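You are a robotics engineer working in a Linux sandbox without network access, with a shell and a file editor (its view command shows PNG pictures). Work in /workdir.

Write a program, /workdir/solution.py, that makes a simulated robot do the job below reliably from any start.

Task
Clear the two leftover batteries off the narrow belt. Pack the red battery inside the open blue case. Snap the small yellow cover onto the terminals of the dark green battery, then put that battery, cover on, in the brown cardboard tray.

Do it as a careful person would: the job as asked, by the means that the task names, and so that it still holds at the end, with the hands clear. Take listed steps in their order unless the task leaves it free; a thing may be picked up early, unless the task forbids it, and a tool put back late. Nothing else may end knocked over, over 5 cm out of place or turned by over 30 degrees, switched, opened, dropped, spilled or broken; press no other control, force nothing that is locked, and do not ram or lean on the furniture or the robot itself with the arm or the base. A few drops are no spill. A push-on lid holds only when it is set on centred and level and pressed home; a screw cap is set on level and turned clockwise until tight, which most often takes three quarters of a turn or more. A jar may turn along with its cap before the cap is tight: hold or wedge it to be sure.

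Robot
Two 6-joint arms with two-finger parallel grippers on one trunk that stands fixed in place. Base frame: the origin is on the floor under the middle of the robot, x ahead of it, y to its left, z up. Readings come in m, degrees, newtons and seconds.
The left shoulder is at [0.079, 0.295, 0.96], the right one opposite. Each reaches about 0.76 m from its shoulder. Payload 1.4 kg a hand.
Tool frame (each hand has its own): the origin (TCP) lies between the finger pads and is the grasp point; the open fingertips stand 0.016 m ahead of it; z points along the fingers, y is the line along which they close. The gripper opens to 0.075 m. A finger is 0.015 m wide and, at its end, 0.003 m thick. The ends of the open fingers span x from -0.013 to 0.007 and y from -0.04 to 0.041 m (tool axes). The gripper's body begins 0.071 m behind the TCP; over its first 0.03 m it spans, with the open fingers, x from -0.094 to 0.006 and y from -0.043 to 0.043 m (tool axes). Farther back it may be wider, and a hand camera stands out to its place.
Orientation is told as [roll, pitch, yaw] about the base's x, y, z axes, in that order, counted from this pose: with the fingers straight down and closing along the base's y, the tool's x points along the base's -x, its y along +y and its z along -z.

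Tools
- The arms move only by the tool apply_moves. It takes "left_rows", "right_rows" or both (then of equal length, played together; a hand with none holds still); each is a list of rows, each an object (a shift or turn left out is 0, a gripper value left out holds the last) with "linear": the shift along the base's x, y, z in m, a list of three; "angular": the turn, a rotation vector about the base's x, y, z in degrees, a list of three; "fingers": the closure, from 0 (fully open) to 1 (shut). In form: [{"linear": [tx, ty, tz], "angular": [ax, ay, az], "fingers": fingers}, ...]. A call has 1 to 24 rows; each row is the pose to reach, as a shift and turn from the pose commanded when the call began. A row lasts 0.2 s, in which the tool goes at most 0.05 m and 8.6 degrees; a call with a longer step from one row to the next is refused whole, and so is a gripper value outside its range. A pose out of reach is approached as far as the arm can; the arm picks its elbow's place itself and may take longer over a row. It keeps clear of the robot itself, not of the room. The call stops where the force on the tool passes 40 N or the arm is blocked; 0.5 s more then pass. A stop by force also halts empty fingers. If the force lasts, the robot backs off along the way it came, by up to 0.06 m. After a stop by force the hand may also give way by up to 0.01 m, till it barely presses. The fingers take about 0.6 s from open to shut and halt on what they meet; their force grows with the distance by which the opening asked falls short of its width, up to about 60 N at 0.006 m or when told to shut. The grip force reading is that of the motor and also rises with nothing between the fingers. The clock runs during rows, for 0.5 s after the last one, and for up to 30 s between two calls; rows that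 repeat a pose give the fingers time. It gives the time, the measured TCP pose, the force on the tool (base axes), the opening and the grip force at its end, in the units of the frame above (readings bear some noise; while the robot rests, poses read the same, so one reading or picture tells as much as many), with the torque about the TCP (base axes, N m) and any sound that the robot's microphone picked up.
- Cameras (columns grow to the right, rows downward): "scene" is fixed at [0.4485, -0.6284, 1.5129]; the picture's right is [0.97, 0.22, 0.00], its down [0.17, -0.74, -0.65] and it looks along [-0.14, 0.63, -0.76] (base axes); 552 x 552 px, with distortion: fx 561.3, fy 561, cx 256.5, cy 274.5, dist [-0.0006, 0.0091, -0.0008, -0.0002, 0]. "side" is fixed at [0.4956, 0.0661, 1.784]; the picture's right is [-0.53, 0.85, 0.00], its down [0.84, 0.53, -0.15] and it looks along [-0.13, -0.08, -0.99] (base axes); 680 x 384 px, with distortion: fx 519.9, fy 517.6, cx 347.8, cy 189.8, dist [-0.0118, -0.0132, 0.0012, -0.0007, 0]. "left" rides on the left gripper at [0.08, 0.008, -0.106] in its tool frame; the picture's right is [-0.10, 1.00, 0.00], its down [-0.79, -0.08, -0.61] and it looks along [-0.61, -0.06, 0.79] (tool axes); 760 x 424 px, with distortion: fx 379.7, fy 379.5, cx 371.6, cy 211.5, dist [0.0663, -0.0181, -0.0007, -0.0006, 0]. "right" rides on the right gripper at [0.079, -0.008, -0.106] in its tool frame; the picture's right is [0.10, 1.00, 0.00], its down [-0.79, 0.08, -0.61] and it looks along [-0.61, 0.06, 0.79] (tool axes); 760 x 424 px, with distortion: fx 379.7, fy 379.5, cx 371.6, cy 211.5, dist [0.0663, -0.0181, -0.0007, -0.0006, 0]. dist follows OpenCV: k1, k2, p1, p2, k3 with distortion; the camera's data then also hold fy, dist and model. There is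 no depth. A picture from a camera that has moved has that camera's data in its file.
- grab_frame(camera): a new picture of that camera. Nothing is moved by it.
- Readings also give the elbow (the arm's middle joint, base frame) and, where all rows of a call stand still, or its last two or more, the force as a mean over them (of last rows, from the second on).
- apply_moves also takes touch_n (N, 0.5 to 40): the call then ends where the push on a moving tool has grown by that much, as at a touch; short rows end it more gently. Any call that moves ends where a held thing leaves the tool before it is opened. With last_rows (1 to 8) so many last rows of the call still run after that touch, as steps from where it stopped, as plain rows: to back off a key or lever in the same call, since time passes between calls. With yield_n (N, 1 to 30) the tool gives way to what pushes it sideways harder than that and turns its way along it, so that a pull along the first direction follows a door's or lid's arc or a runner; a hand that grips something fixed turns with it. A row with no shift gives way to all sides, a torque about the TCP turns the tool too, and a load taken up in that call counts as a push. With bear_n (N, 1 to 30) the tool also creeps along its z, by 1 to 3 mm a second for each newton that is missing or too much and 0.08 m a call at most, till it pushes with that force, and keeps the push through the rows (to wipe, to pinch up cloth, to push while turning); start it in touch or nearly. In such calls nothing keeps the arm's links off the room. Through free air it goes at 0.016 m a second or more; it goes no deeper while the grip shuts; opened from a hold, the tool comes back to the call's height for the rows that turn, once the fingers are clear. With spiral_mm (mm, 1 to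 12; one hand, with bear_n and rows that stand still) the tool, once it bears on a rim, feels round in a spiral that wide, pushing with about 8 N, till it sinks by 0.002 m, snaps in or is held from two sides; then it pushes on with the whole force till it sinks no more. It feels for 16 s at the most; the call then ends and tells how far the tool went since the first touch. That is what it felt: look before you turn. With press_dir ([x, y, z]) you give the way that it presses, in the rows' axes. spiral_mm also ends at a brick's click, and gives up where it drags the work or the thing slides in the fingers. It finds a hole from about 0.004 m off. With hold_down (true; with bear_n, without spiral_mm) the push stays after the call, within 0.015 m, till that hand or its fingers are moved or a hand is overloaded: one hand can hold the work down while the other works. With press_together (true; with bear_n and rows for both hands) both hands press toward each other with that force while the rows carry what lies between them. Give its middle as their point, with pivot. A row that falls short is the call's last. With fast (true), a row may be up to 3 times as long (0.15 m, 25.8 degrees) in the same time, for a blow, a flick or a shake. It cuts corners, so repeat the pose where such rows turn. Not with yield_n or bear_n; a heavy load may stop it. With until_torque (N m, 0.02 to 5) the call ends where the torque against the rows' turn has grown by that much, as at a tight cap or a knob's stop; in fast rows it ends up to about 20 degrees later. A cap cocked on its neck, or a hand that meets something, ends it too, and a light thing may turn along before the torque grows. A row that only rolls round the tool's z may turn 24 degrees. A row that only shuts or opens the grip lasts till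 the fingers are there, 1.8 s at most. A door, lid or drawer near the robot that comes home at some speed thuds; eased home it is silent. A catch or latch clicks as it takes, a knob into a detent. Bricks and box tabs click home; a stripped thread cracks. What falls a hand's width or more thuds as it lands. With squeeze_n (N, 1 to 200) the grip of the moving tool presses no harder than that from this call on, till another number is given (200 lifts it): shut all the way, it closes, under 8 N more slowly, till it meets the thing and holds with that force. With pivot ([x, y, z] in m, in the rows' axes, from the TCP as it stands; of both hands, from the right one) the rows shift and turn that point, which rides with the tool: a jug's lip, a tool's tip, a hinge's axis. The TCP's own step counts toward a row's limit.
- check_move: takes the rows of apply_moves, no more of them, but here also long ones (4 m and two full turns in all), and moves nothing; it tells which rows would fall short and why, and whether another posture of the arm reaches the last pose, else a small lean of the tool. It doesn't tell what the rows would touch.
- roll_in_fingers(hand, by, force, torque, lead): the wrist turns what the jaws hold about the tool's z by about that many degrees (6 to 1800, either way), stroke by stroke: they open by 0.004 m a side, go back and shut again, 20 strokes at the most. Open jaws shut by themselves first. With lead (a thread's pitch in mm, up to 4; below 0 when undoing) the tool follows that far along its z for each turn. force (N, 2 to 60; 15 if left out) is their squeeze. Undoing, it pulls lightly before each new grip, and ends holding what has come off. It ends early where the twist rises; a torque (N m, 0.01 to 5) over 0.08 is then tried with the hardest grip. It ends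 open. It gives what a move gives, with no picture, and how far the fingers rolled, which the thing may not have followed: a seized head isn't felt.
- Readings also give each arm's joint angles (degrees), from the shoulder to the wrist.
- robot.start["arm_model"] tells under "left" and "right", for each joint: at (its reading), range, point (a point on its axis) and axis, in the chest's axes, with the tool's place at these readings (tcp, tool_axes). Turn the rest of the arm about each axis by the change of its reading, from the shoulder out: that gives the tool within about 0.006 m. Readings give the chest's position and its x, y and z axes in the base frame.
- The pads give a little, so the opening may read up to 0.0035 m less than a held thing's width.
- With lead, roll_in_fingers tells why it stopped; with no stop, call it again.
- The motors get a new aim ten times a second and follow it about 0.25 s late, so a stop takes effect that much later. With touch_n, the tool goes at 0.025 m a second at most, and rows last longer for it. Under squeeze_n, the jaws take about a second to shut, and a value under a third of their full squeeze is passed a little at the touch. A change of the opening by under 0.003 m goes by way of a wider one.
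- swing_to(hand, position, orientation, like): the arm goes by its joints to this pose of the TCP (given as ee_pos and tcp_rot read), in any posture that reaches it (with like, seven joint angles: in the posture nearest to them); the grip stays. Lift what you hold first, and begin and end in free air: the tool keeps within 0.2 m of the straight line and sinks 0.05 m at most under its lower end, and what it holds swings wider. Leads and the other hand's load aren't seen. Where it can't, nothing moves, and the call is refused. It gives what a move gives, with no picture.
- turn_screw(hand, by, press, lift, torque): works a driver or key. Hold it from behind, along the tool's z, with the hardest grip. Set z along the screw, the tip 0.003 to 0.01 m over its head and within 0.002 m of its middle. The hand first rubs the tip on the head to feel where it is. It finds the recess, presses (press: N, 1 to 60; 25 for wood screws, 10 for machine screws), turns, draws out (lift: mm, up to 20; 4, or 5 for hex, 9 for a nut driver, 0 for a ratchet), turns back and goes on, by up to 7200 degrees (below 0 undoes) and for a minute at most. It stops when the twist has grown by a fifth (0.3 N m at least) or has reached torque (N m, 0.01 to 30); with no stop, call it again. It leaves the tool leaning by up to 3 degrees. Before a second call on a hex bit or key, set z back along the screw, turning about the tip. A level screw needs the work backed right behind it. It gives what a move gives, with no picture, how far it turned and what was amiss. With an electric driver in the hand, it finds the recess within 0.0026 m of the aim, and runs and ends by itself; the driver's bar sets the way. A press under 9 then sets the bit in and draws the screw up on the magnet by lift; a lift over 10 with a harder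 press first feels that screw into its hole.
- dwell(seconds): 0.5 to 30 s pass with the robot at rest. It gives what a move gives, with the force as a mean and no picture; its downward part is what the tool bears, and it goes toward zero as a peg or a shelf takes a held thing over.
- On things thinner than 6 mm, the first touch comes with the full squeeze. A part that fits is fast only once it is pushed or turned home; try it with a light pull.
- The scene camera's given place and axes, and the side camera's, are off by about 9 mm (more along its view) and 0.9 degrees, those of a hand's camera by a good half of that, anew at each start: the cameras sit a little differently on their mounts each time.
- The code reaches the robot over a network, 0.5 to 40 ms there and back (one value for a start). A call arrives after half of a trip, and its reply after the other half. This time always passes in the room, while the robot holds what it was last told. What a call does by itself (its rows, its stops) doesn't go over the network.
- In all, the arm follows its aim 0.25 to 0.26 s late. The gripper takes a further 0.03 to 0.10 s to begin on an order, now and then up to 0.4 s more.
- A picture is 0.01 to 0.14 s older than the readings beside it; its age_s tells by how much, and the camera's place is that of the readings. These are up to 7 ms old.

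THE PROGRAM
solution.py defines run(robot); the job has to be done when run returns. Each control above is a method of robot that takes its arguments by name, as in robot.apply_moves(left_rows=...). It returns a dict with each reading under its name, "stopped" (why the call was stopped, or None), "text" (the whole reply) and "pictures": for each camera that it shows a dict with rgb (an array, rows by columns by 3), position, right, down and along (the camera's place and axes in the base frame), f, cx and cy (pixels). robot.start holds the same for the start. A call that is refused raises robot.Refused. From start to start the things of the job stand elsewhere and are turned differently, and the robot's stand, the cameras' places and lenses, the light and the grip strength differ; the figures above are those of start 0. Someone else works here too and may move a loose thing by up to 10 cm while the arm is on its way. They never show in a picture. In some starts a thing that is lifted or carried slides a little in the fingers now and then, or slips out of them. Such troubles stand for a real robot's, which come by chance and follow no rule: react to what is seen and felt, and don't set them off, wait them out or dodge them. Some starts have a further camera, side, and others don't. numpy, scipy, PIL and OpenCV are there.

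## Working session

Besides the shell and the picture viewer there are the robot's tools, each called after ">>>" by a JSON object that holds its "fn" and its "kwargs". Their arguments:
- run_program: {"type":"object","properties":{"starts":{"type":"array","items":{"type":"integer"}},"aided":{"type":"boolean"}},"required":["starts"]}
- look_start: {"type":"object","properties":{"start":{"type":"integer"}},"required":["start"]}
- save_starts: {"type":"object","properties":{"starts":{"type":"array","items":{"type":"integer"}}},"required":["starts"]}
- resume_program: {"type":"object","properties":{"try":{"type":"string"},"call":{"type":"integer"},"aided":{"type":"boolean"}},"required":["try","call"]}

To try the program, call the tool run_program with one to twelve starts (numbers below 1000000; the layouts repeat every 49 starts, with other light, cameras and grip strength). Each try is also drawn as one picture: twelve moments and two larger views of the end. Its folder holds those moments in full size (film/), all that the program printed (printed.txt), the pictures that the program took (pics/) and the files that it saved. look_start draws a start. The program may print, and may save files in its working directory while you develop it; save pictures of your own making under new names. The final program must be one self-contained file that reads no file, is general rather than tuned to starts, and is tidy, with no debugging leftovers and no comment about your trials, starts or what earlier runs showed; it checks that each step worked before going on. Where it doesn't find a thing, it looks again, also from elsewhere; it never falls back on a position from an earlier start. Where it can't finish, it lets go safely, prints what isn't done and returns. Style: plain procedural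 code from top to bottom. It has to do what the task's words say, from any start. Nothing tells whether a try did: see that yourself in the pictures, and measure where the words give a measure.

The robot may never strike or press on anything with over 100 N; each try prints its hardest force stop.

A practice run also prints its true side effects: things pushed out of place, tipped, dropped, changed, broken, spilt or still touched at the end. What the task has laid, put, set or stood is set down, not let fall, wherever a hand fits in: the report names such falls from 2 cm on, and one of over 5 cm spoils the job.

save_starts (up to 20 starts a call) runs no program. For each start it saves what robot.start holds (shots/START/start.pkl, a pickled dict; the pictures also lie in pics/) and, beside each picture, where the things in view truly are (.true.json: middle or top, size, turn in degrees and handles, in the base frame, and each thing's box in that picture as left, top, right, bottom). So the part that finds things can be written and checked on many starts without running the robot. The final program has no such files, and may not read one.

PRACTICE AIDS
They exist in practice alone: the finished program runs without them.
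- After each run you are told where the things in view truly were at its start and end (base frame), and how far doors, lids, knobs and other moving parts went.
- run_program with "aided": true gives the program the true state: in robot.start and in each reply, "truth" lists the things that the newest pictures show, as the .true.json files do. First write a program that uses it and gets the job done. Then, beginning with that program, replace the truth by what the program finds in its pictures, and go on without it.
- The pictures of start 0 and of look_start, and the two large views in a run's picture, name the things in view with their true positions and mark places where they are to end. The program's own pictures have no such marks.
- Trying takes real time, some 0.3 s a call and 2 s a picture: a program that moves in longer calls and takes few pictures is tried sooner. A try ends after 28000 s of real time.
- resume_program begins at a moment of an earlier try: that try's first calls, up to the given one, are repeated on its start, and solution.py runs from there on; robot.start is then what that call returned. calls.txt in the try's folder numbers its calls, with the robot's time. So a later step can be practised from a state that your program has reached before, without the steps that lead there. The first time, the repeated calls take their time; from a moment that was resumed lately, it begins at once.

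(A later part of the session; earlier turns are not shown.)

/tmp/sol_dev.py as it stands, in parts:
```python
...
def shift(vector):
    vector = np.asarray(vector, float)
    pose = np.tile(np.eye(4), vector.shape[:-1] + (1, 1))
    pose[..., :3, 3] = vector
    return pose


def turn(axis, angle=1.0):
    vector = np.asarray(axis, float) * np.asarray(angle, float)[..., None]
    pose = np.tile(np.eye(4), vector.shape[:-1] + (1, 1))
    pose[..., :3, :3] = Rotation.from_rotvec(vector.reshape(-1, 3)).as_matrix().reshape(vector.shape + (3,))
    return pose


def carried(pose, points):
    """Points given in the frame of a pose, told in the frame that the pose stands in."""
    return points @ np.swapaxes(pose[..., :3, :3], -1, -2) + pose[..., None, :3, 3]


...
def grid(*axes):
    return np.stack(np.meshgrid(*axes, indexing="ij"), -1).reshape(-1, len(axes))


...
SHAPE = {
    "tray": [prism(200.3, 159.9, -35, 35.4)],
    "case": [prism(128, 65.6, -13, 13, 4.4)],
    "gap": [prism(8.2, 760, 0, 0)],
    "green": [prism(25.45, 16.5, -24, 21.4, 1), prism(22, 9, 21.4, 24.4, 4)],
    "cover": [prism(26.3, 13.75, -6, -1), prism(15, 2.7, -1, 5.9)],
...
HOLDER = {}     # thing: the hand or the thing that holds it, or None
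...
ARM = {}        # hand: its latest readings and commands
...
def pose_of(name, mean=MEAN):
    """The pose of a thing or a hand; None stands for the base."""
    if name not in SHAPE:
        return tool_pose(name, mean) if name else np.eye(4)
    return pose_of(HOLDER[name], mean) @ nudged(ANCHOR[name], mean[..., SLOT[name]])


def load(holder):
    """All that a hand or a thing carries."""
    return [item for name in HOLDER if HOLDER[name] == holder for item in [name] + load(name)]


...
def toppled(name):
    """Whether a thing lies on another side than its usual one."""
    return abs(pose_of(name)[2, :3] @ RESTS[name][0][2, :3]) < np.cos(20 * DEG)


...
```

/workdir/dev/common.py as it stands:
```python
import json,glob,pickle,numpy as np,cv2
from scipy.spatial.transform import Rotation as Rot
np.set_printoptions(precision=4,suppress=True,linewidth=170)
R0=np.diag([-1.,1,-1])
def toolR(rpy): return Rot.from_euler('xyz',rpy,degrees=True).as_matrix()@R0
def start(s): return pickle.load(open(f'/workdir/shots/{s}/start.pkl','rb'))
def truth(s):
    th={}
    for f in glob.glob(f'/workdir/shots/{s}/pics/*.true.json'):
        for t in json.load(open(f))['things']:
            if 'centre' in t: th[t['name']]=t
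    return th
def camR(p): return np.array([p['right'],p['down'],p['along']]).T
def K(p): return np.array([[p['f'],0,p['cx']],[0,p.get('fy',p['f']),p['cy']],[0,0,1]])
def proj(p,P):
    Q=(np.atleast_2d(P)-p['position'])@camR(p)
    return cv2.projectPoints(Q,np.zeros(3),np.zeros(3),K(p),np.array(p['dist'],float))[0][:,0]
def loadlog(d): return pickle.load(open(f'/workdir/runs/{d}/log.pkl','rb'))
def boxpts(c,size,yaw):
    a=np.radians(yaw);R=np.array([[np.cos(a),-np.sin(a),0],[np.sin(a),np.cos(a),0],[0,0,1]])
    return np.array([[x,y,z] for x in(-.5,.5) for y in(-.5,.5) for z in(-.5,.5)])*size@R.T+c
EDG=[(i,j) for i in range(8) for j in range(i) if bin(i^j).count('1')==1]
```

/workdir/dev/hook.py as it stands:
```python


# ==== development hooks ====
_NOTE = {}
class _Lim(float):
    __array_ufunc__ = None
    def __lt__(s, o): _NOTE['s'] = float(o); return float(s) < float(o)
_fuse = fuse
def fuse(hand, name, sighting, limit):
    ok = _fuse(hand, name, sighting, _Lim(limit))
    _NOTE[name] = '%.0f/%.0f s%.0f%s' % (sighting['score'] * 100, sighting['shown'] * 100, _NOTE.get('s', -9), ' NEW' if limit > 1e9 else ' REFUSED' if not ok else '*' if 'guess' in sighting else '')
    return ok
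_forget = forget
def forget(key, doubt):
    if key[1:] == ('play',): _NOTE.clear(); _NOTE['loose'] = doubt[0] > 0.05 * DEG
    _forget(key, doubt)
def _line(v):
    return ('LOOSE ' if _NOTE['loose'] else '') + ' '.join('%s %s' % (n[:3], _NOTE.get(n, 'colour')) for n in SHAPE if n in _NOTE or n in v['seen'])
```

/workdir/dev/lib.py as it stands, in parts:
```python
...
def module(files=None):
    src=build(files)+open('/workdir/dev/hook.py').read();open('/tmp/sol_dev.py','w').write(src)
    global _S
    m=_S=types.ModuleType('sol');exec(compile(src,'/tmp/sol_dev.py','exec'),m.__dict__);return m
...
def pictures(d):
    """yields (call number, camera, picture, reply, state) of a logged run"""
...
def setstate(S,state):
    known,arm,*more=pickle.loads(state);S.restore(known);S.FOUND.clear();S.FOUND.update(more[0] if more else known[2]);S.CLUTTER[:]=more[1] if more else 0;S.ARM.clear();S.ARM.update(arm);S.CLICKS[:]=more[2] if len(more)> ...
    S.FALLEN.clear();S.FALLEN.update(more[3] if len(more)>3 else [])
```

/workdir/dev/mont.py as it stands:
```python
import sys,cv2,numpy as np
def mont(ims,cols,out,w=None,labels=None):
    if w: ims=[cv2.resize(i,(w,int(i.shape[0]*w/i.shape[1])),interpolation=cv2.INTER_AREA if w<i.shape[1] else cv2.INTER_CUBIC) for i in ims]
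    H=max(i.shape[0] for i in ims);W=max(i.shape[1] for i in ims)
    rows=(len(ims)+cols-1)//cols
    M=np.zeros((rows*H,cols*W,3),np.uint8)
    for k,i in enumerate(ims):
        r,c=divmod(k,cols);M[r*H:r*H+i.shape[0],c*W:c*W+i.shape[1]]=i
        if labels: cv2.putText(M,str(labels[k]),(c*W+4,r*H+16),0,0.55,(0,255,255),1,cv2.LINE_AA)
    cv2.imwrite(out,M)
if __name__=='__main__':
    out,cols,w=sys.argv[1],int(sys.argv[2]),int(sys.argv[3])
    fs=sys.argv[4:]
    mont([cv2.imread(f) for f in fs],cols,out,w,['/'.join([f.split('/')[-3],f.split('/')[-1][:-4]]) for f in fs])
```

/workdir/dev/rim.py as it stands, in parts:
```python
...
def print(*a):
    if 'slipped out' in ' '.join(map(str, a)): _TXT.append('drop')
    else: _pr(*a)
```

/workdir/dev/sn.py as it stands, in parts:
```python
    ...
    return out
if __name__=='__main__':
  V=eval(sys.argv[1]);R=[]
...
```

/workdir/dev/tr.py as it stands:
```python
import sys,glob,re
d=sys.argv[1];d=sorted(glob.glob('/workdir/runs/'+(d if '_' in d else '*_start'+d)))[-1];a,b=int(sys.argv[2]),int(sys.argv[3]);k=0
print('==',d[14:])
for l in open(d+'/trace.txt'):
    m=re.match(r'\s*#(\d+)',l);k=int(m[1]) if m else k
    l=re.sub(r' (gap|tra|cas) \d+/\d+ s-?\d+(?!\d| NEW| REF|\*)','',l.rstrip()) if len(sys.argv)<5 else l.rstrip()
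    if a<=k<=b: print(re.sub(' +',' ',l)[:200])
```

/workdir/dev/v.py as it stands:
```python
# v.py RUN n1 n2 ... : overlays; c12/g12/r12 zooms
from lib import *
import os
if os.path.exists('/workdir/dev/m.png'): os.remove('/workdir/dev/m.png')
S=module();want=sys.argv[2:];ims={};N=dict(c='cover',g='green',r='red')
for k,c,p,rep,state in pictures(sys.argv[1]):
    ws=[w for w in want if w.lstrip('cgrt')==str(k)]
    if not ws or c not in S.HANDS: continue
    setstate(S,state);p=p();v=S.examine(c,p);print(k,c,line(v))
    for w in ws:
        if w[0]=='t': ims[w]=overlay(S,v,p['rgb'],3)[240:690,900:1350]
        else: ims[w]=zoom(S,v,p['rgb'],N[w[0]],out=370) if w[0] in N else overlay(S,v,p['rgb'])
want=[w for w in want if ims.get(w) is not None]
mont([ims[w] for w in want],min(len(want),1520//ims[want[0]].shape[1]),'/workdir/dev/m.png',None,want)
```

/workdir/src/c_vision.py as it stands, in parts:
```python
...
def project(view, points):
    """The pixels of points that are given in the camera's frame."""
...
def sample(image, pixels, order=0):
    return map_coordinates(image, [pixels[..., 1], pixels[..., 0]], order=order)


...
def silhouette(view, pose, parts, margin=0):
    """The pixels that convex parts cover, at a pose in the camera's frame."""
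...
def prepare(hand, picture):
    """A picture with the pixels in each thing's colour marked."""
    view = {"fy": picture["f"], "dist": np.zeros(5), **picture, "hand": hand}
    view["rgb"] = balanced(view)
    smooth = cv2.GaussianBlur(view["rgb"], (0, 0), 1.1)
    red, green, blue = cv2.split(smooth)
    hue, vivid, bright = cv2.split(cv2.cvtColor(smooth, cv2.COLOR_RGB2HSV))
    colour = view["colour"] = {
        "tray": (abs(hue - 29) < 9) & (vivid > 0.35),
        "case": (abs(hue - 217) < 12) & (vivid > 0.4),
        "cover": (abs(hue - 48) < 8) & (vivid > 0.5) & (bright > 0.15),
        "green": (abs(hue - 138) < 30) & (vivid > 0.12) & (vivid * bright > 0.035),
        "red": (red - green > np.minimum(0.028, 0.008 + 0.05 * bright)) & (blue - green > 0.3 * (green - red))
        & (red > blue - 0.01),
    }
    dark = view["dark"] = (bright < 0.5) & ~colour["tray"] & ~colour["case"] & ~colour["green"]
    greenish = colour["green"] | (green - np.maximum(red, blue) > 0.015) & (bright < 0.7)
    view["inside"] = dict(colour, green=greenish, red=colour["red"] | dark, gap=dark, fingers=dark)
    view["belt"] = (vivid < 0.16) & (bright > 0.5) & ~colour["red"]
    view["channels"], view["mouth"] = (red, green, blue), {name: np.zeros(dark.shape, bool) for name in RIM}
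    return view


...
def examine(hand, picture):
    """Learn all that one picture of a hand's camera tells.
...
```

>>> {"fn": "run_program", "kwargs": {"starts": [203,196,197,200,204,209,213,215], "aided": true}}

```text
start 203: the program ran to its end; ended at 190 s after 147 calls; force stops 0; side effects: none; picture: runs/042_start203/film.png
truly, at the start (base frame, m): block battery middle [0.53, 0.015, 0.744], turned 35.0 degrees; blue battery case top [0.591, 0.18, 0.738], turned -13.0 degrees; used battery middle [0.579, -0.042, 0.759], turned 36.0 degrees; shipping tray top [0.543, -0.29, 0.74], turned -101.0 degrees; terminal cover middle [0.52, -0.15, 0.741], turned -90.0 degrees; shipping tray middle [0.543, -0.29, 0.771], turned -101.0 degrees
truly, at the end (base frame, m): block battery middle [0.53, 0.015, 0.744], turned 35.0 degrees; blue battery case top [0.591, 0.18, 0.738], turned -13.0 degrees; used battery middle [0.544, -0.289, 0.764], turned 84.0 degrees; shipping tray top [0.543, -0.29, 0.74], turned -101.0 degrees; terminal cover middle [0.545, -0.289, 0.791], turned 85.0 degrees; shipping tray middle [0.543, -0.29, 0.771], turned -101.0 degrees; battery case middle [0.591, 0.18, 0.748], turned -13.0 degrees
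truly, parts that move: infeed start button slides from 0 (shut) to 3 (open) mm: -0 at the start, -0 to -0 on the way, -0 at the end; infeed mode selector turns from -35 (shut) to 35 (open) degrees: -35 at the start, -35 to -35 on the way, -35 at the end; infeed emergency stop slides from 0 (shut) to 6 (open) mm: 0 at the start, 0 to 0 on the way, 0 at the end; infeed main switch turns from 0 (shut) to 90 (open) degrees: 90 at the start, 90 to 90 on the way, 90 at the end
#28 DROP green
#30 Setback: the green battery has slipped out
#10 survey:0 #70 cap:2 #117 cap:1 #146 green:0 | calls 147 pics 32 cpu 22

start 196: the program ran to its end; ended at 362 s after 268 calls; force stops 0; side effects: none; picture: runs/042_start196/film.png
truly, at the start (base frame, m): block battery middle [0.483, 0.078, 0.744], turned 78.0 degrees; blue battery case top [0.448, 0.31, 0.738], turned 75.0 degrees; used battery middle [0.432, 0.109, 0.759], turned 100.0 degrees; shipping tray top [0.47, -0.254, 0.739], turned -89.0 degrees; terminal cover middle [0.42, -0.05, 0.741], turned -90.0 degrees; shipping tray middle [0.47, -0.254, 0.77], turned -89.0 degrees; battery case middle [0.448, 0.31, 0.748], turned 75.0 degrees; tape measure middle [0.65, -0.04, 0.768], turned -90.0 degrees
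truly, at the end (base frame, m): block battery middle [0.483, 0.081, 0.744], turned 105.0 degrees; blue battery case top [0.448, 0.31, 0.738], turned 75.0 degrees; used battery middle [0.47, -0.254, 0.763], turned -86.0 degrees; shipping tray top [0.47, -0.254, 0.739], turned -89.0 degrees; terminal cover middle [0.47, -0.254, 0.791], turned 95.0 degrees; battery case middle [0.448, 0.31, 0.748], turned 75.0 degrees; shipping tray middle [0.47, -0.254, 0.77], turned -89.0 degrees
truly, parts that move: infeed mode selector turns from -35 (shut) to 35 (open) degrees: -35 at the start, -35 to -35 on the way, -35 at the end; infeed start button slides from 0 (shut) to 3 (open) mm: -0 at the start, -0 to -0 on the way, -0 at the end; infeed emergency stop slides from 0 (shut) to 6 (open) mm: 0 at the start, 0 to 0 on the way, 0 at the end; infeed main switch turns from 0 (shut) to 90 (open) degrees: 90 at the start, 90 to 90 on the way, 90 at the end
#27 DROP green
#29 Setback: the green battery has slipped out
#83 Setback: the fingers have missed the green battery
#10 survey:0 #159 cap:2 #208 cap:1 #235 green:1 #267 green:0 | calls 268 pics 67 cpu 50

start 197: the program ran to its end; ended at 238 s after 187 calls; force stops 0; side effects: none; picture: runs/042_start197/film.png
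truly, at the start (base frame, m): block battery middle [0.459, 0.109, 0.744], turned -84.0 degrees; blue battery case top [0.479, 0.252, 0.738], turned -80.0 degrees; used battery middle [0.463, 0.026, 0.759], turned -53.0 degrees; shipping tray top [0.512, -0.223, 0.74], turned 0.0 degrees; battery case middle [0.479, 0.252, 0.748], turned -80.0 degrees; terminal cover middle [0.47, -0.1, 0.741], turned -90.0 degrees; shipping tray middle [0.512, -0.223, 0.771], turned 0.0 degrees
truly, at the end (base frame, m): block battery middle [0.459, 0.109, 0.744], turned -84.0 degrees; blue battery case top [0.479, 0.252, 0.738], turned -80.0 degrees; used battery middle [0.512, -0.224, 0.764], turned -179.0 degrees; shipping tray top [0.512, -0.223, 0.74], turned 0.0 degrees; battery case middle [0.479, 0.252, 0.748], turned -80.0 degrees; terminal cover middle [0.512, -0.224, 0.791], turned 2.0 degrees; shipping tray middle [0.512, -0.223, 0.771], turned 0.0 degrees
truly, parts that move: infeed start button slides from 0 (shut) to 3 (open) mm: -0 at the start, -0 to -0 on the way, -0 at the end; infeed mode selector turns from -35 (shut) to 35 (open) degrees: -35 at the start, -35 to -35 on the way, -35 at the end; infeed emergency stop slides from 0 (shut) to 6 (open) mm: 0 at the start, 0 to 0 on the way, 0 at the end; infeed main switch turns from 0 (shut) to 90 (open) degrees: 90 at the start, 90 to 90 on the way, 90 at the end
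#25 DROP green
#27 Setback: the green battery has slipped out
#10 survey:0 #69 cap:2 #101 cap:2 #150 cap:1 #186 green:0 | calls 187 pics 39 cpu 31

start 200: the program ran to its end; ended at 241 s after 188 calls; force stops 0; side effects: none; picture: runs/042_start200/film.png
truly, at the start (base frame, m): block battery middle [0.458, 0.106, 0.744], turned 128.0 degrees; blue battery case top [0.485, 0.248, 0.738], turned -116.0 degrees; used battery middle [0.451, 0.038, 0.759], turned -58.0 degrees; shipping tray top [0.449, -0.36, 0.739], turned -89.0 degrees; terminal cover middle [0.42, -0.1, 0.741], turned -90.0 degrees; shipping tray middle [0.449, -0.36, 0.77], turned -89.0 degrees; battery case middle [0.485, 0.248, 0.748], turned -116.0 degrees
truly, at the end (base frame, m): block battery middle [0.458, 0.106, 0.744], turned 128.0 degrees; blue battery case top [0.485, 0.248, 0.738], turned -116.0 degrees; used battery middle [0.45, -0.358, 0.764], turned -92.0 degrees; shipping tray top [0.449, -0.36, 0.739], turned -89.0 degrees; terminal cover middle [0.45, -0.358, 0.791], turned 88.0 degrees; shipping tray middle [0.449, -0.36, 0.77], turned -89.0 degrees; battery case middle [0.485, 0.248, 0.748], turned -116.0 degrees
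truly, parts that move: infeed start button slides from 0 (shut) to 3 (open) mm: -0 at the start, -0 to -0 on the way, -0 at the end; infeed mode selector turns from -35 (shut) to 35 (open) degrees: -35 at the start, -35 to -35 on the way, -35 at the end; infeed emergency stop slides from 0 (shut) to 6 (open) mm: 0 at the start, 0 to 0 on the way, 0 at the end; infeed main switch turns from 0 (shut) to 90 (open) degrees: 90 at the start, 90 to 90 on the way, 90 at the end
#28 DROP green
#30 Setback: the green battery has slipped out
#10 survey:0 #109 cap:2 #155 cap:1 #187 green:0 | calls 188 pics 41 cpu 32

start 204: the program ran to its end; ended at 258 s after 199 calls; force stops 0; side effects: none; picture: runs/042_start204/film.png
truly, at the start (base frame, m): block battery middle [0.61, 0.025, 0.744], turned -177.0 degrees; blue battery case top [0.562, 0.266, 0.738], turned -139.0 degrees; used battery middle [0.578, 0.098, 0.759], turned -29.0 degrees; shipping tray top [0.58, -0.396, 0.739], turned -96.0 degrees; terminal cover middle [0.52, -0.1, 0.741], turned -90.0 degrees; battery case middle [0.562, 0.266, 0.748], turned -139.0 degrees; shipping tray middle [0.58, -0.396, 0.77], turned -96.0 degrees
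truly, at the end (base frame, m): block battery middle [0.61, 0.025, 0.744], turned -177.0 degrees; blue battery case top [0.562, 0.266, 0.738], turned -139.0 degrees; used battery middle [0.576, -0.393, 0.763], turned -14.0 degrees; shipping tray top [0.58, -0.396, 0.739], turned -96.0 degrees; terminal cover middle [0.576, -0.393, 0.791], turned 167.0 degrees; shipping tray middle [0.58, -0.396, 0.77], turned -96.0 degrees; battery case middle [0.562, 0.266, 0.748], turned -139.0 degrees
truly, parts that move: infeed mode selector turns from -35 (shut) to 35 (open) degrees: -35 at the start, -35 to -35 on the way, -35 at the end; infeed start button slides from 0 (shut) to 3 (open) mm: -0 at the start, -0 to -0 on the way, -0 at the end; infeed emergency stop slides from 0 (shut) to 6 (open) mm: 0 at the start, 0 to 0 on the way, 0 at the end; infeed main switch turns from 0 (shut) to 90 (open) degrees: 90 at the start, 90 to 90 on the way, 90 at the end
#28 DROP green
#30 Setback: the green battery has slipped out
#74 Setback: the green battery is not where it was
#10 survey:0 #117 cap:2 #168 cap:1 #198 green:0 | calls 199 pics 43 cpu 34

start 209: the program ran to its end; ended at 350 s after 254 calls; force stops 0; side effects: none; picture: runs/042_start209/film.png
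truly, at the start (base frame, m): block battery middle [0.552, 0.094, 0.744], turned 80.0 degrees; blue battery case top [0.529, 0.286, 0.739], turned 141.0 degrees; used battery middle [0.587, 0.026, 0.759], turned 169.0 degrees; shipping tray top [0.556, -0.324, 0.74], turned -59.0 degrees; terminal cover middle [0.52, -0.1, 0.741], turned -90.0 degrees; battery case middle [0.529, 0.286, 0.749], turned 141.0 degrees; shipping tray middle [0.556, -0.324, 0.771], turned -59.0 degrees
truly, at the end (base frame, m): block battery middle [0.552, 0.094, 0.744], turned 80.0 degrees; blue battery case top [0.529, 0.286, 0.739], turned 141.0 degrees; used battery middle [0.556, -0.325, 0.764], turned -168.0 degrees; shipping tray top [0.556, -0.324, 0.74], turned -59.0 degrees; terminal cover middle [0.556, -0.325, 0.791], turned 13.0 degrees; battery case middle [0.529, 0.286, 0.749], turned 141.0 degrees; shipping tray middle [0.556, -0.324, 0.771], turned -59.0 degrees
truly, parts that move: infeed start button slides from 0 (shut) to 3 (open) mm: -0 at the start, -0 to -0 on the way, -0 at the end; infeed mode selector turns from -35 (shut) to 35 (open) degrees: -35 at the start, -35 to -35 on the way, -35 at the end; infeed emergency stop slides from 0 (shut) to 6 (open) mm: 0 at the start, 0 to 0 on the way, 0 at the end; infeed main switch turns from 0 (shut) to 90 (open) degrees: 90 at the start, 90 to 90 on the way, 90 at the end
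#26 DROP green
#28 Setback: the green battery has slipped out
#41 Setback: the green battery has moved
#57 Setback: the green battery is not where it was
#10 survey:0 #55 survey:1 #70 survey:1 #141 cap:2 #195 cap:1 #224 green:1 #253 green:0 | calls 254 pics 58 cpu 50

start 213: the program ran to its end; ended at 384 s after 246 calls; force stops 0; side effects: none; picture: runs/042_start213/film.png
truly, at the start (base frame, m): block battery middle [0.613, 0.078, 0.744], turned 87.0 degrees; blue battery case top [0.555, 0.287, 0.738], turned -63.0 degrees; used battery middle [0.523, 0.04, 0.759], turned -138.0 degrees; shipping tray top [0.556, -0.244, 0.74], turned 168.0 degrees; terminal cover middle [0.52, -0.05, 0.741], turned -90.0 degrees; battery case middle [0.555, 0.287, 0.748], turned -63.0 degrees; shipping tray middle [0.556, -0.244, 0.771], turned 168.0 degrees
truly, at the end (base frame, m): block battery middle [0.613, 0.078, 0.744], turned 87.0 degrees; blue battery case top [0.555, 0.287, 0.738], turned -63.0 degrees; used battery middle [0.558, -0.244, 0.764], turned 173.0 degrees; shipping tray top [0.556, -0.244, 0.74], turned 168.0 degrees; terminal cover middle [0.558, -0.244, 0.791], turned -7.0 degrees; battery case middle [0.555, 0.287, 0.748], turned -63.0 degrees; shipping tray middle [0.556, -0.244, 0.771], turned 168.0 degrees
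truly, parts that move: infeed start button slides from 0 (shut) to 3 (open) mm: -0 at the start, -0 to -0 on the way, -0 at the end; infeed emergency stop slides from 0 (shut) to 6 (open) mm: 0 at the start, 0 to 0 on the way, 0 at the end; infeed mode selector turns from -35 (shut) to 35 (open) degrees: -35 at the start, -35 to -35 on the way, -35 at the end; infeed main switch turns from 0 (shut) to 90 (open) degrees: 90 at the start, 90 to 90 on the way, 90 at the end
#29 DROP green
#31 Setback: the green battery has slipped out
#92 Setback: the left hand does not settle over the green battery
#109 Setback: the left hand does not settle over the green battery
#10 survey:0 #122 survey:0 #158 cap:2 #208 cap:1 #245 green:0 | calls 246 pics 55 cpu 52

start 215: the program ran to its end; ended at 166 s after 129 calls; force stops 0; side effects: none; picture: runs/042_start215/film.png
truly, at the start (base frame, m): block battery middle [0.532, 0.109, 0.744], turned -47.0 degrees; blue battery case top [0.507, 0.296, 0.738], turned 163.0 degrees; used battery middle [0.504, 0.015, 0.759], turned -58.0 degrees; shipping tray top [0.501, -0.271, 0.74], turned 6.0 degrees; terminal cover middle [0.47, -0.05, 0.741], turned -90.0 degrees; battery case middle [0.507, 0.296, 0.748], turned 163.0 degrees; shipping tray middle [0.501, -0.271, 0.771], turned 6.0 degrees
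truly, at the end (base frame, m): block battery middle [0.532, 0.109, 0.744], turned -47.0 degrees; blue battery case top [0.507, 0.296, 0.738], turned 163.0 degrees; used battery middle [0.503, -0.269, 0.764], turned 111.0 degrees; shipping tray top [0.501, -0.271, 0.74], turned 6.0 degrees; terminal cover middle [0.503, -0.269, 0.791], turned 112.0 degrees; shipping tray middle [0.501, -0.271, 0.771], turned 6.0 degrees; battery case middle [0.507, 0.296, 0.748], turned 163.0 degrees
truly, parts that move: infeed start button slides from 0 (shut) to 3 (open) mm: -0 at the start, -0 to -0 on the way, -0 at the end; infeed emergency stop slides from 0 (shut) to 6 (open) mm: 0 at the start, 0 to 0 on the way, 0 at the end; infeed mode selector turns from -35 (shut) to 35 (open) degrees: -35 at the start, -35 to -35 on the way, -35 at the end; infeed main switch turns from 0 (shut) to 90 (open) degrees: 90 at the start, 90 to 90 on the way, 90 at the end
#26 DROP green
#10 survey:0 #88 cap:1 #128 green:0 | calls 129 pics 29 cpu 21
```

```bash
cd /workdir/dev; OMP_NUM_THREADS=1 timeout 100 python3 tr.py 042_start213 70 130 | cut -c1-160; OMP_NUM_THREADS=1 timeout 100 python3 tr.py 042_start196 29 95 | cut -c1-160
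```

```text
== 042_start213
#71 touch_down -> [-0. 0.8 -3.4] tilt 0.9 lag 1.4 Fz 3.4
 #75 l [ 0.5 0.5 -0.1] gre 69/100 s2 red 43/100 s2
 #78 l [-1.3 0.5 -1.2] gre 67/100 s1 NEW red 75/100 s0
#78 best_grip -> green 6.2 left w17 (0.515 0.143 0.755 h63 t45)
#78 best_grip -> green 12.0 left w17 (0.516 0.146 0.756 h63 t15)
#78 best_grip -> green 6.2 left w17 (0.515 0.143 0.755 h63 t45)
 #80 l [ 1.4 -0.4 -0.1] gre 77/100 s6 red 67/83 s1
#80 best_grip -> green 11.1 left w17 (0.520 0.155 0.755 h-117 t40)
 #83 l [-1.2 -0.8 1. ] gre 90/100 s1 red 85/100 s1
#83 best_grip -> green 6.3 left w17 (0.514 0.143 0.755 h64 t45)
 #86 l [ 1.4 -0.3 0.8] gre 83/100 s3 red 56/62 s0
#86 best_grip -> green 11.0 left w17 (0.520 0.154 0.756 h-117 t40)
 #89 l [-0.6 -0. 0.4] gre 90/100 s1 red 86/100 s1
#89 best_grip -> green 6.3 left w17 (0.514 0.142 0.755 h64 t45)
 #92 l [ 0.6 -0.3 -0.1] gre 83/100 s2 red 64/62 s0
Setback: the left hand does not settle over the green battery
#95 best_grip -> green 5.4 left w17 (0.513 0.142 0.755 h63 t45)
#95 best_grip -> green 5.4 left w17 (0.513 0.142 0.755 h63 t45)
 #97 l [-0.5 -0.1 -0.8] gre 81/100 s3 red 57/69 s0
#97 best_grip -> green 11.5 left w17 (0.520 0.155 0.756 h-117 t40)
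 #100 l [-0.1 0.2 1.3] gre 87/100 s3 red 68/91 s1
#100 best_grip -> green 6.3 left w17 (0.514 0.142 0.755 h64 t45)
 #103 l [ 0.8 -0.5 -0.1] gre 81/100 s1 red 58/65 s0
#103 best_grip -> green 11.3 left w17 (0.520 0.154 0.756 h-117 t40)
 #106 l [-0.6 0.1 0.5] gre 90/100 s1 red 81/100 s1
#106 best_grip -> green 6.2 left w17 (0.513 0.142 0.755 h64 t45)
 #109 l [ 0.4 -0.2 -0.1] gre 82/100 s1 red 56/60 s0
Setback: the left hand does not settle over the green battery
 #115 r [ 1.4 2.5 -3.3] cas 56/46 s-0 NEW gap 92/31 s0 NEW cov 83/100 s0 NEW
 #117 r [-1.5 -1.3 2.7] tra 96/88 s1 NEW cov 87/100 s1
 #120 l [ 0.1 -4.2 -0.3] cov 74/92 s1
 #122 l [0.7 3.5 1. ] gre 65/100 s2 NEW red 68/100 s0 NEW
#122 survey -> upsets 0
#122 best_grip -> green 6.2 left w17 (0.514 0.143 0.754 h63 t45)
#122 best_grip -> green 12.0 left w17 (0.515 0.146 0.755 h63 t15)
#122 best_grip -> green 6.2 left w17 (0.514 0.143 0.754 h63 t45)
 #124 l [ 0. 1.3 -1.8] gre 78/100 s4 red 90/67 s3
#124 best_grip -> green 5.5 left w17 (0.514 0.143 0.755 h63 t45)
#128 lower_to -> [-1.1 1.3 -1. ] tilt 0.2 lag 0.9 Fz 1.3
 #129 l [ 0.1 -0.1 0.4] gre 93/100 s0 red 87/61 s0
== 042_start196
 #35 l [ 1.3 -0.5 0. ] cov 75/100 s3 red 70/87 s0
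 #37 l [-0.1 0.5 -0.1] cov 90/100 s1 red 76/94 s1
 #39 l [ 0.2 -1.1 0.2] cov 65/100 s2 red colour
 #41 l [-1.3 -0.7 0.1] red colour
 #43 l [ 0.4 0.3 -0.1] cov 77/100 s3
 #45 l [-0.3 0.5 -0.1] red 72/100 s0
 #48 r [-1.3 0.6 1.2] cov 87/100 s2 red 86/33 s0
 #50 r [ 0.1 -0.7 1. ] cov 87/100 s0 red 88/100 s0
 #52 r [-0.1 -0.2 -0.2]
 #55 l [ 1.1 -1.1 -0. ]
 #57 l [-0.6 -0.4 0.6] red colour
 #59 l [-0.3 0.9 -0.4] red 72/90 s1
 #62 r [-1.1 0.3 -1.3] cov 90/100 s1
 #64 r [ 0.6 -0.7 0.2] cov 84/100 s0 red 85/50 s0
 #66 r [-0.4 -0.1 0.1]
 #69 l [-0.1 0.1 0.5] cov 64/100 s3
 #71 l [ 0.1 0.1 -0.2] gre 45/100 s0 NEW red colour
#71 best_grip -> green inf left w17 (0.476 0.089 0.753 h-71 t-35)
#71 best_grip -> green inf left w17 (0.476 0.089 0.753 h-71 t-35)
#71 best_grip -> green 35.1 left w48 (0.469 0.088 0.764 h15 t15)
 #73 l [0.5 0.4 0.4] gre colour red 85/91 s1
#73 best_grip -> green 34.1 left w48 (0.469 0.088 0.764 h15 t15)
#76 lower_to -> [ 0.6 -0.1 1. ] tilt 0.4 lag 0.4 Fz 1.4
 #77 l [-0.1 -0.2 0.1] gre colour red 95/100 s0
#80 lower_to -> [ 0.5 -0.7 -0.2] tilt 0.3 lag 0.6 Fz 2.1
 #81 l [-0. -0.2 -0. ] gre colour red 95/100 s0
Setback: the fingers have missed the green battery
 #89 l [ 0.4 -0.1 -1.2] LOOSE gre 47/100 s-0 NEW cov 72/50 s1 red 73/100 s0 NEW
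#89 best_grip -> green inf left w25 (0.518 0.118 0.754 h-43 t-35)
#89 best_grip -> green 14.4 left w48 (0.513 0.120 0.756 h47 t15)
#89 best_grip -> green 14.4 left w48 (0.513 0.120 0.756 h47 t15)
 #91 l [ 0.3 -1.4 0.6] gre 70/100 s4 red 83/58 s0
#91 best_grip -> green 13.7 left w48 (0.513 0.120 0.756 h47 t15)
#95 lower_to -> [-0.7 0.6 0.1] tilt 0.2 lag 1.0 Fz 1.2
```

```bash
cd /workdir/dev; OMP_NUM_THREADS=1 timeout 300 python3 v.py 042_start213 g78 g80 g83 g86 g97 g122 g124 g129
```

```text
78 left cas 68/65 s2 gap 94/41 s0 gre 67/100 s1 NEW red 75/100 s0
80 left cas 54/87 s3 gap 88/29 s0 gre 77/100 s6 red 67/83 s1
83 left tra 85/51 s2 gap 96/28 s1 gre 90/100 s1 red 85/100 s1
86 left cas 60/91 s2 gap 88/29 s1 gre 83/100 s3 red 56/62 s0
97 left cas 55/90 s1 gap 83/27 s0 gre 81/100 s3 red 57/69 s0
122 left tra 66/29 s1 cas 78/49 s2 gap 95/51 s0 gre 65/100 s2 NEW red 68/100 s0 NEW
124 left cas 48/80 s2 gap 90/24 s0 gre 78/100 s4 red 90/67 s3
129 left gap 50/21 s0 gre 93/100 s0 red 87/61 s0
```

View /workdir/dev/m.png

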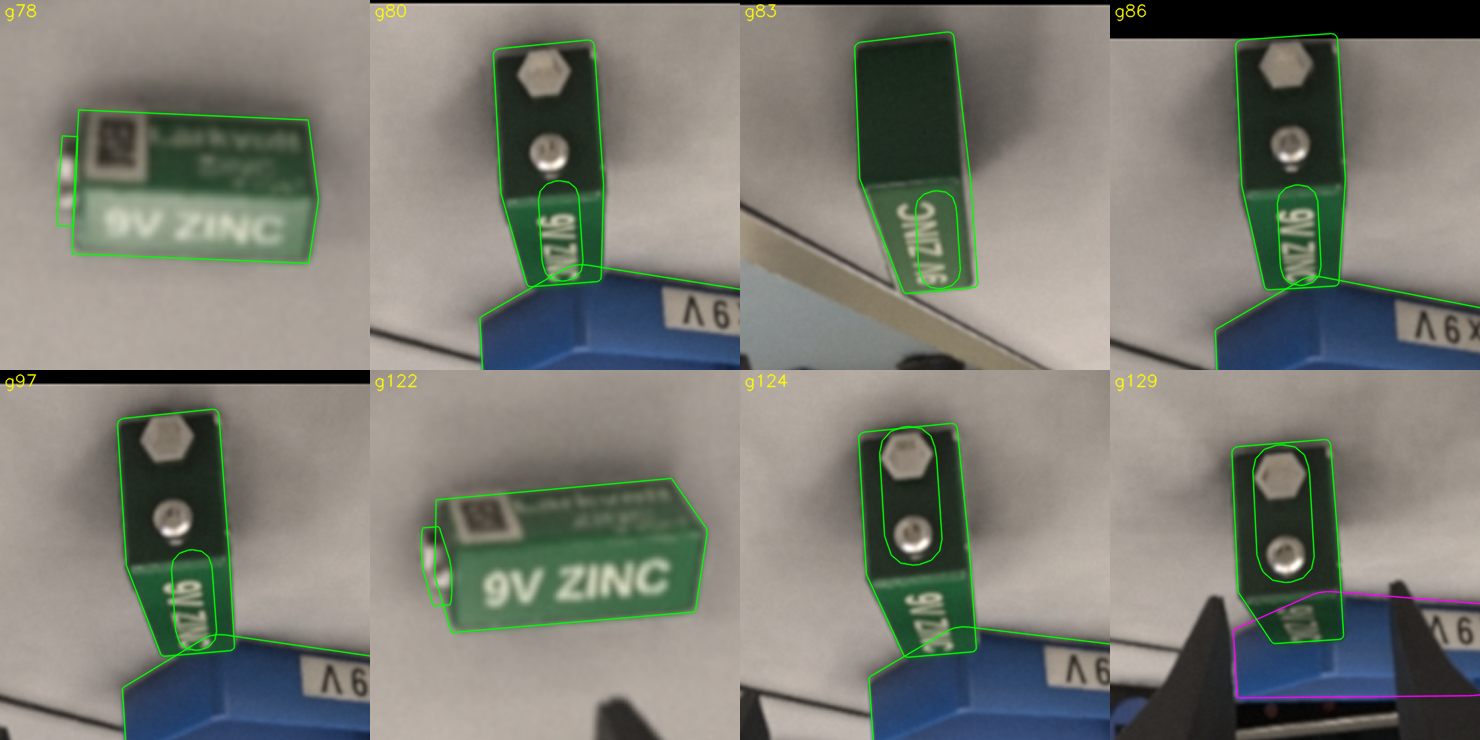

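```bash
cd /workdir/dev; sed -n 1,80p lib.py; grep -l "DROP green\|green battery has slipped" ../runs/*/trace.txt ../runs/*/printed.txt 2>/dev/null | xargs -n1 dirname | sort -u | xargs -n1 basename | tr '\n' ' '; nproc
```

```text
import sys,types,glob,time
from common import *
from mont import mont
def build(files=None):
    return ''.join(open(f).read() for f in sorted(glob.glob('/workdir/src/[a-z]_*.py')) if files is None or f.split('/')[-1][0] in files)
def module(files=None):
    src=build(files)+open('/workdir/dev/hook.py').read();open('/tmp/sol_dev.py','w').write(src)
    global _S
    m=_S=types.ModuleType('sol');exec(compile(src,'/tmp/sol_dev.py','exec'),m.__dict__);return m
NAMES={'terminal cover':'cover','used battery':'green','block battery':'red','battery case':'case','shipping tray':'tray'}
def draw(S,view,im,P):
    for n in S.ANCHOR:
        T=S.expected(view['hand'],n)[0]
        if n!='gap' and T[2,3]>.03:
            for part in S.SHAPE[n]:
                h=cv2.convexHull(S.project(view,S.carried(T,part)).astype(np.float32))[:,0]
                cv2.polylines(im,[np.array([P(a) for a in h],np.int32)],True,(0,255,0) if n in view['seen'] else (255,0,255),1,cv2.LINE_AA,4)
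    return im
def overlay(S,view,rgb,z=1,box=True):
    im=cv2.resize(np.ascontiguousarray(rgb[:,:,::-1]),None,fx=z,fy=z,interpolation=cv2.INTER_CUBIC)
    return draw(S,view,im,lambda a:tuple(int(x) for x in np.clip(((a+.5)*z-.5)*16,-1e6,1e6)))
def line(view): return _S._line(view)
def zoom(S,view,rgb,n,r=None,out=300):
    if n not in S.ANCHOR: return None
    T=S.expected(view['hand'],n)[0];u=S.project(view,T[:3,3])
    if not(0<u[0]<760 and 0<u[1]<424) or T[2,3]<.04: return None
    r=r or (.02 if n=='cover' else .036)*380/T[2,3];z=out/2/r
    A=np.array([[z,0,out/2-z*u[0]],[0,z,out/2-z*u[1]]]);im=cv2.warpAffine(np.ascontiguousarray(rgb[:,:,::-1]),A,(out,out),flags=cv2.INTER_CUBIC)
    return draw(S,view,im,lambda a:tuple(int(x) for x in np.clip((A@np.r_[a,1])*16,-1e6,1e6)))
def rundir(d): return sorted(glob.glob('/workdir/runs/'+(d if '_' in d else '*_start'+d)))[-1]
def pictures(d):
    """yields (call number, camera, picture, reply, state) of a logged run"""
    d=rundir(d);st,L=pickle.load(open(d+'/log.pkl','rb'))
    fs=[f for f in sorted(glob.glob(d+'/pics/*.png'),key=lambda f:int(f.split('/')[-1].split('_')[0])) if not f.split('/')[-1].startswith('000_')]
    G=[(k+1,x) for k,x in enumerate(L) if x[0]=='grab_frame']
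    fs=fs[len(fs)-len(G):]
    for f,(k,x) in zip(fs,G):
        c=x[1]['camera'];assert c in f
        yield k,c,(lambda f=f,x=x,c=c:dict(x[2]['pictures'][c],rgb=cv2.imread(f)[:,:,::-1].copy())),x[2],x[3]
def setstate(S,state):
    known,arm,*more=pickle.loads(state);S.restore(known);S.FOUND.clear();S.FOUND.update(more[0] if more else known[2]);S.CLUTTER[:]=more[1] if more else 0;S.ARM.clear();S.ARM.update(arm);S.CLICKS[:]=more[2] if len(more)>2 else ['snap']*(S.HOLDER.get('cover')=='green')
    S.FALLEN.clear();S.FALLEN.update(more[3] if len(more)>3 else [])
021_start1 021_start4 021_start6 021_start8 022_start1 022_start4 022_start6 022_start8 023_start1 023_start2 023_start6 023_start8 024_start15 024_start2 024_start22 024_start6 025_start10 025_start12 025_start6 025_start9 041_start203 041_start207 041_start211 042_start196 042_start197 042_start200 042_start203 042_start204 042_start209 042_start213 042_start215 2
```

```bash
cd /workdir/dev; cat > te1.py <<'E'
from lib import *
S=module();out=[];runs=sys.argv[2:]
def te(view):
    T=S.inv(view['camera'])@S.pose_of('green')
    u=S.project(view,S.carried(T,np.vstack(S.SHAPE['green'])));a=np.maximum(u.min(0).astype(int)-12,0);b=u.max(0).astype(int)+12
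    sl=(slice(a[1],b[1]),slice(a[0],b[0]))
    cur[:]=[dict(run=r,k=k,T=T,W=S.pose_of('green'),capped=bool(S.load('green')),rgb=view['rgb'][sl].copy(),raw=p['rgb'][sl].copy(),green=view['colour']['green'][sl].copy(),cover=view['colour']['cover'][sl].copy(),clear=view['clear'][sl].copy(),ch=[c[sl].copy() for c in view['channels']],f=view['f'],fy=view['fy'],dist=view['dist'],cx=view['cx']-a[0],cy=view['cy']-a[1])]
S.tell_ends=te;cur=[]
for r in runs:
    try:
        L=list(pictures(r))
        for i,(k,c,pf,rep,state) in enumerate(L):
            if c not in S.HANDS: continue
            ok=False
            for j in (min(i+1,len(L)-1),i):
                setstate(S,L[j][4]);ok|='green' in S.ANCHOR and S.toppled('green') and not S.HOLDER['green']
            if not ok: continue
            for a in S.ARM.values(): a.setdefault('tints',[]);a.setdefault('dim',False)
            cur.clear();p=pf();S.examine(c,p);out+=cur
    except Exception as e: print(r,'ERR',repr(e)[:100])
    print(r,len(out),end='; ',flush=True)
pickle.dump(out,open(sys.argv[1],'wb'))
E
(OMP_NUM_THREADS=1 timeout 560 python3 te1.py /tmp/te_a.pkl 021_start1 021_start4 021_start6 021_start8 022_start1 022_start4 022_start6 022_start8 023_start1 023_start2 023_start6 023_start8 024_start15 024_start2 024_start22 024_start6 &
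OMP_NUM_THREADS=1 timeout 560 python3 te1.py /tmp/te_b.pkl 025_start10 025_start12 025_start6 025_start9 041_start203 041_start207 041_start211 042_start196 042_start197 042_start200 042_start203 042_start204 042_start209 042_start213 042_start215; wait)
```

```text
021_start1 3; 021_start4 5; 021_start6 6; 021_start8 9; 022_start1 9; 022_start4 9; 025_start10 35; 025_start12 35; 025_start6 43; 022_start6 34; 022_start8 34; 025_start9 61; 023_start1 41; 023_start2 50; 023_start6 61; 023_start8 69; 041_start203 93; 024_start15 75; 041_start207 98; 024_start2 84; 041_start211 102; 024_start22 91; 042_start196 115; 024_start6 106; 042_start197 119; 042_start200 127; 042_start203 127; 042_start204 139; 042_start209 154; 042_start213 174; 042_start215 174; 
```

```bash
cd /workdir/dev; cat > te2.py <<'E'
from lib import *
S=module();from numpy.linalg import inv,norm
MM=.001;grid=S.grid;Z=S.Z;X=S.X
D=pickle.load(open('/tmp/te_a.pkl','rb'))+pickle.load(open('/tmp/te_b.pkl','rb'))
def ev(v,marks,votes):
    poses=v['T']@np.array([S.UPRIGHT,S.shift(-2.6*MM*Z)@S.turn(X,np.pi)])
    rays=inv(poses)[:,None,:3,3]-marks
    facing=np.maximum((rays*np.trunc(marks/S.SHAPE['green'][0].max(0))).sum(-1)/norm(rays,axis=-1),0)
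    e=(facing*S.sample(votes,S.project(v,S.carried(poses,marks)))).sum(1);return e[0]-e[1]
lab=grid(np.linspace(-9,9,7),[-8.3,8.3],np.linspace(11,19,4))
def old(v): return ev(v,np.vstack([grid(np.linspace(-9,9,7),np.linspace(-5,5,4),[21.5]),lab])*MM,np.where(v['green'],-1.,1.)*v['clear'])
def new(v):
    red=v['ch'][0];body=np.percentile(red[S.silhouette(v,v['T'],S.SHAPE['green'])],15)
    pale=~v['green']&(red>1.6*body)
    return ev(v,np.vstack([grid([-8,-6.5,-5,5,6.5,8],[-1.5,-.5,.5,1.5],[23.5]),lab])*MM,np.where(pale,1.,-1.)*v['clear'])
if __name__=='__main__':
    R=np.array([(old(v),new(v)) for v in D]);ims=[];ls=[]
    print(len(D),'decisive old',(abs(R[:,0])>5).sum(),'new',(abs(R[:,1])>5).sum())
    for v,(a,b) in zip(D,R):
        if (np.sign(a)!=np.sign(b) and max(abs(a),abs(b))>5) or b<-5:
            u=S.project(v,S.carried(v['T'],np.array([[0,0,.024]])))[0];z=180/max(v['raw'].shape[:2])
            im=np.zeros((180,180,3),np.uint8);q=cv2.resize(v['raw'][:,:,::-1],None,fx=z,fy=z)[:180,:180];im[:q.shape[0],:q.shape[1]]=q
            cv2.circle(im,tuple(int(x) for x in u*z),4,(0,0,255),-1);ims.append(im);ls.append('%s/%d %d %d'%(v['run'].replace('_start','.')[1:],v['k'],a,b))
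    print(len(ims));mont(ims[:48],8,'/workdir/dev/m.png',None,ls[:48])
E
OMP_NUM_THREADS=1 timeout 300 python3 te2.py
```

```text
280 decisive old 236 new 242
58
```

View /workdir/dev/m.png

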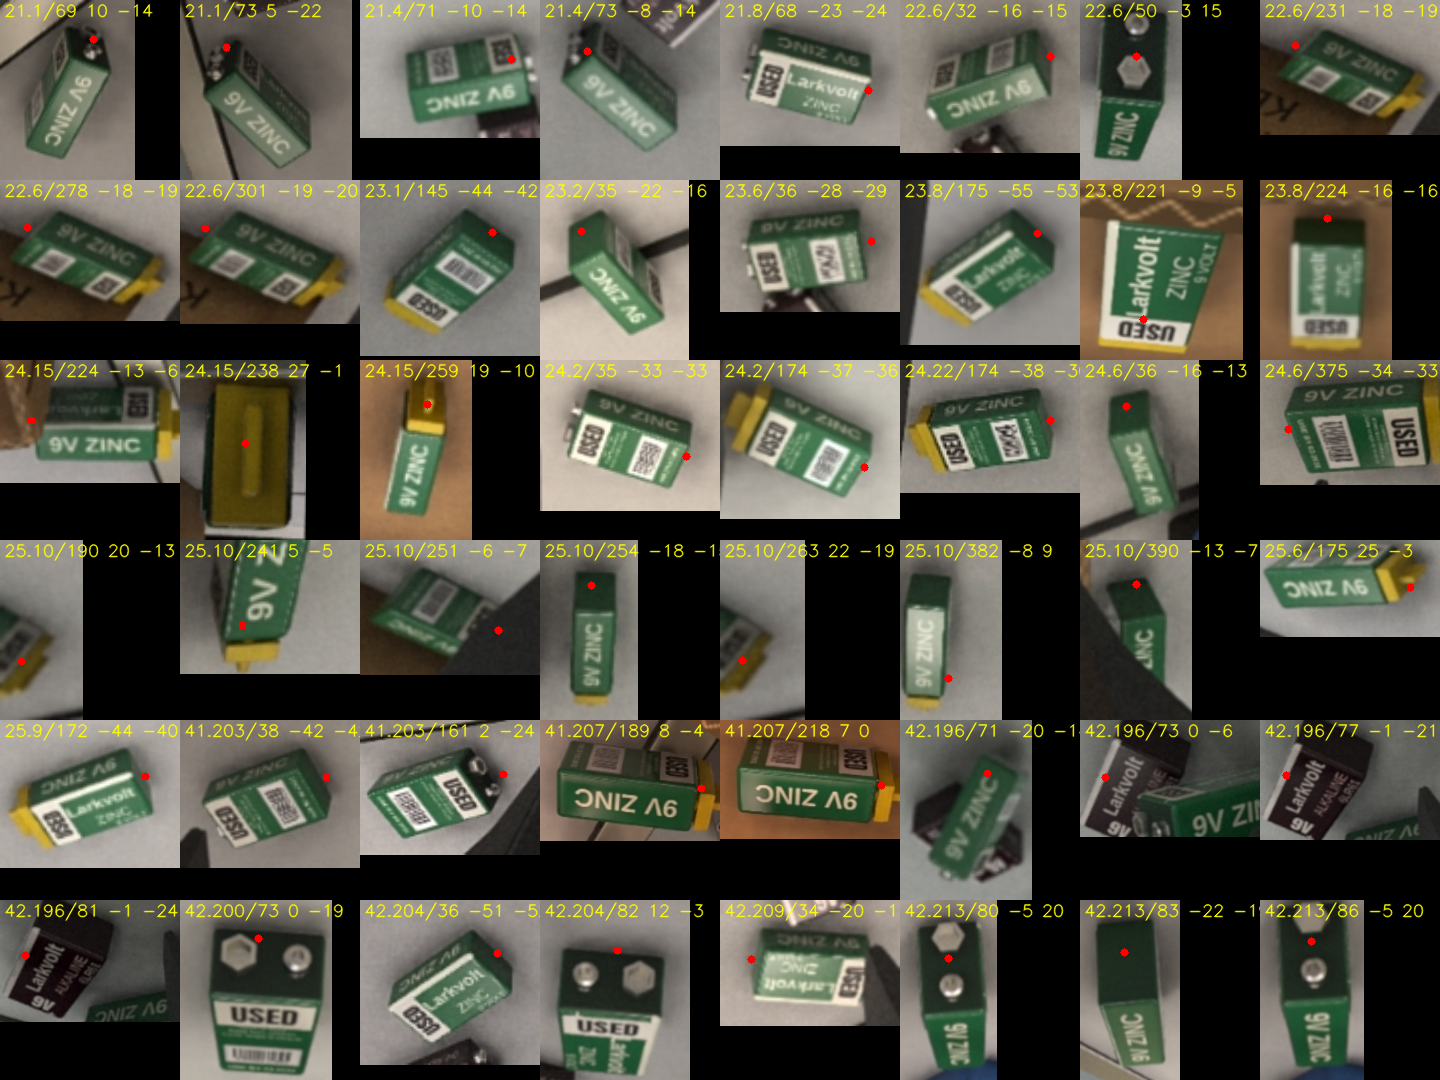

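```bash
cd /workdir/dev; cat > te3.py <<'E'
from te2 import *
def new(v): return ev(v,np.vstack([grid(np.linspace(-9,9,7),np.linspace(-4,4,4),[21.5]),lab])*MM,np.where(v['green'],-1.,2.)*v['clear'])
R=np.array([(old(v),new(v)) for v in D]);ims=[];ls=[]
print(len(D),'decisive old',(abs(R[:,0])>5).sum(),'new',(abs(R[:,1])>7).sum())
for v,(a,b) in zip(D,R):
    if (a<-5)!=(b<-7) or (a>5)!=(b>7) or -14<b<-7:
        u=S.project(v,S.carried(v['T'],np.array([[0,0,.024]])))[0];z=150/max(v['raw'].shape[:2])
        im=np.zeros((150,180,3),np.uint8);q=cv2.resize(v['raw'][:,:,::-1],None,fx=z,fy=z)[:150,:150];im[:q.shape[0],:q.shape[1]]=q
        cv2.circle(im,tuple(int(x) for x in u*z),4,(0,0,255),-1);ims.append(im);ls.append('%s/%d %d %d'%(v['run'].replace('_start','.')[1:],v['k'],a,b))
print(len(ims));mont(ims[:48],8,'/workdir/dev/m.png',None,ls[:48])
E
OMP_NUM_THREADS=1 timeout 300 python3 te3.py
```

```text
280 decisive old 236 new 253
28
```

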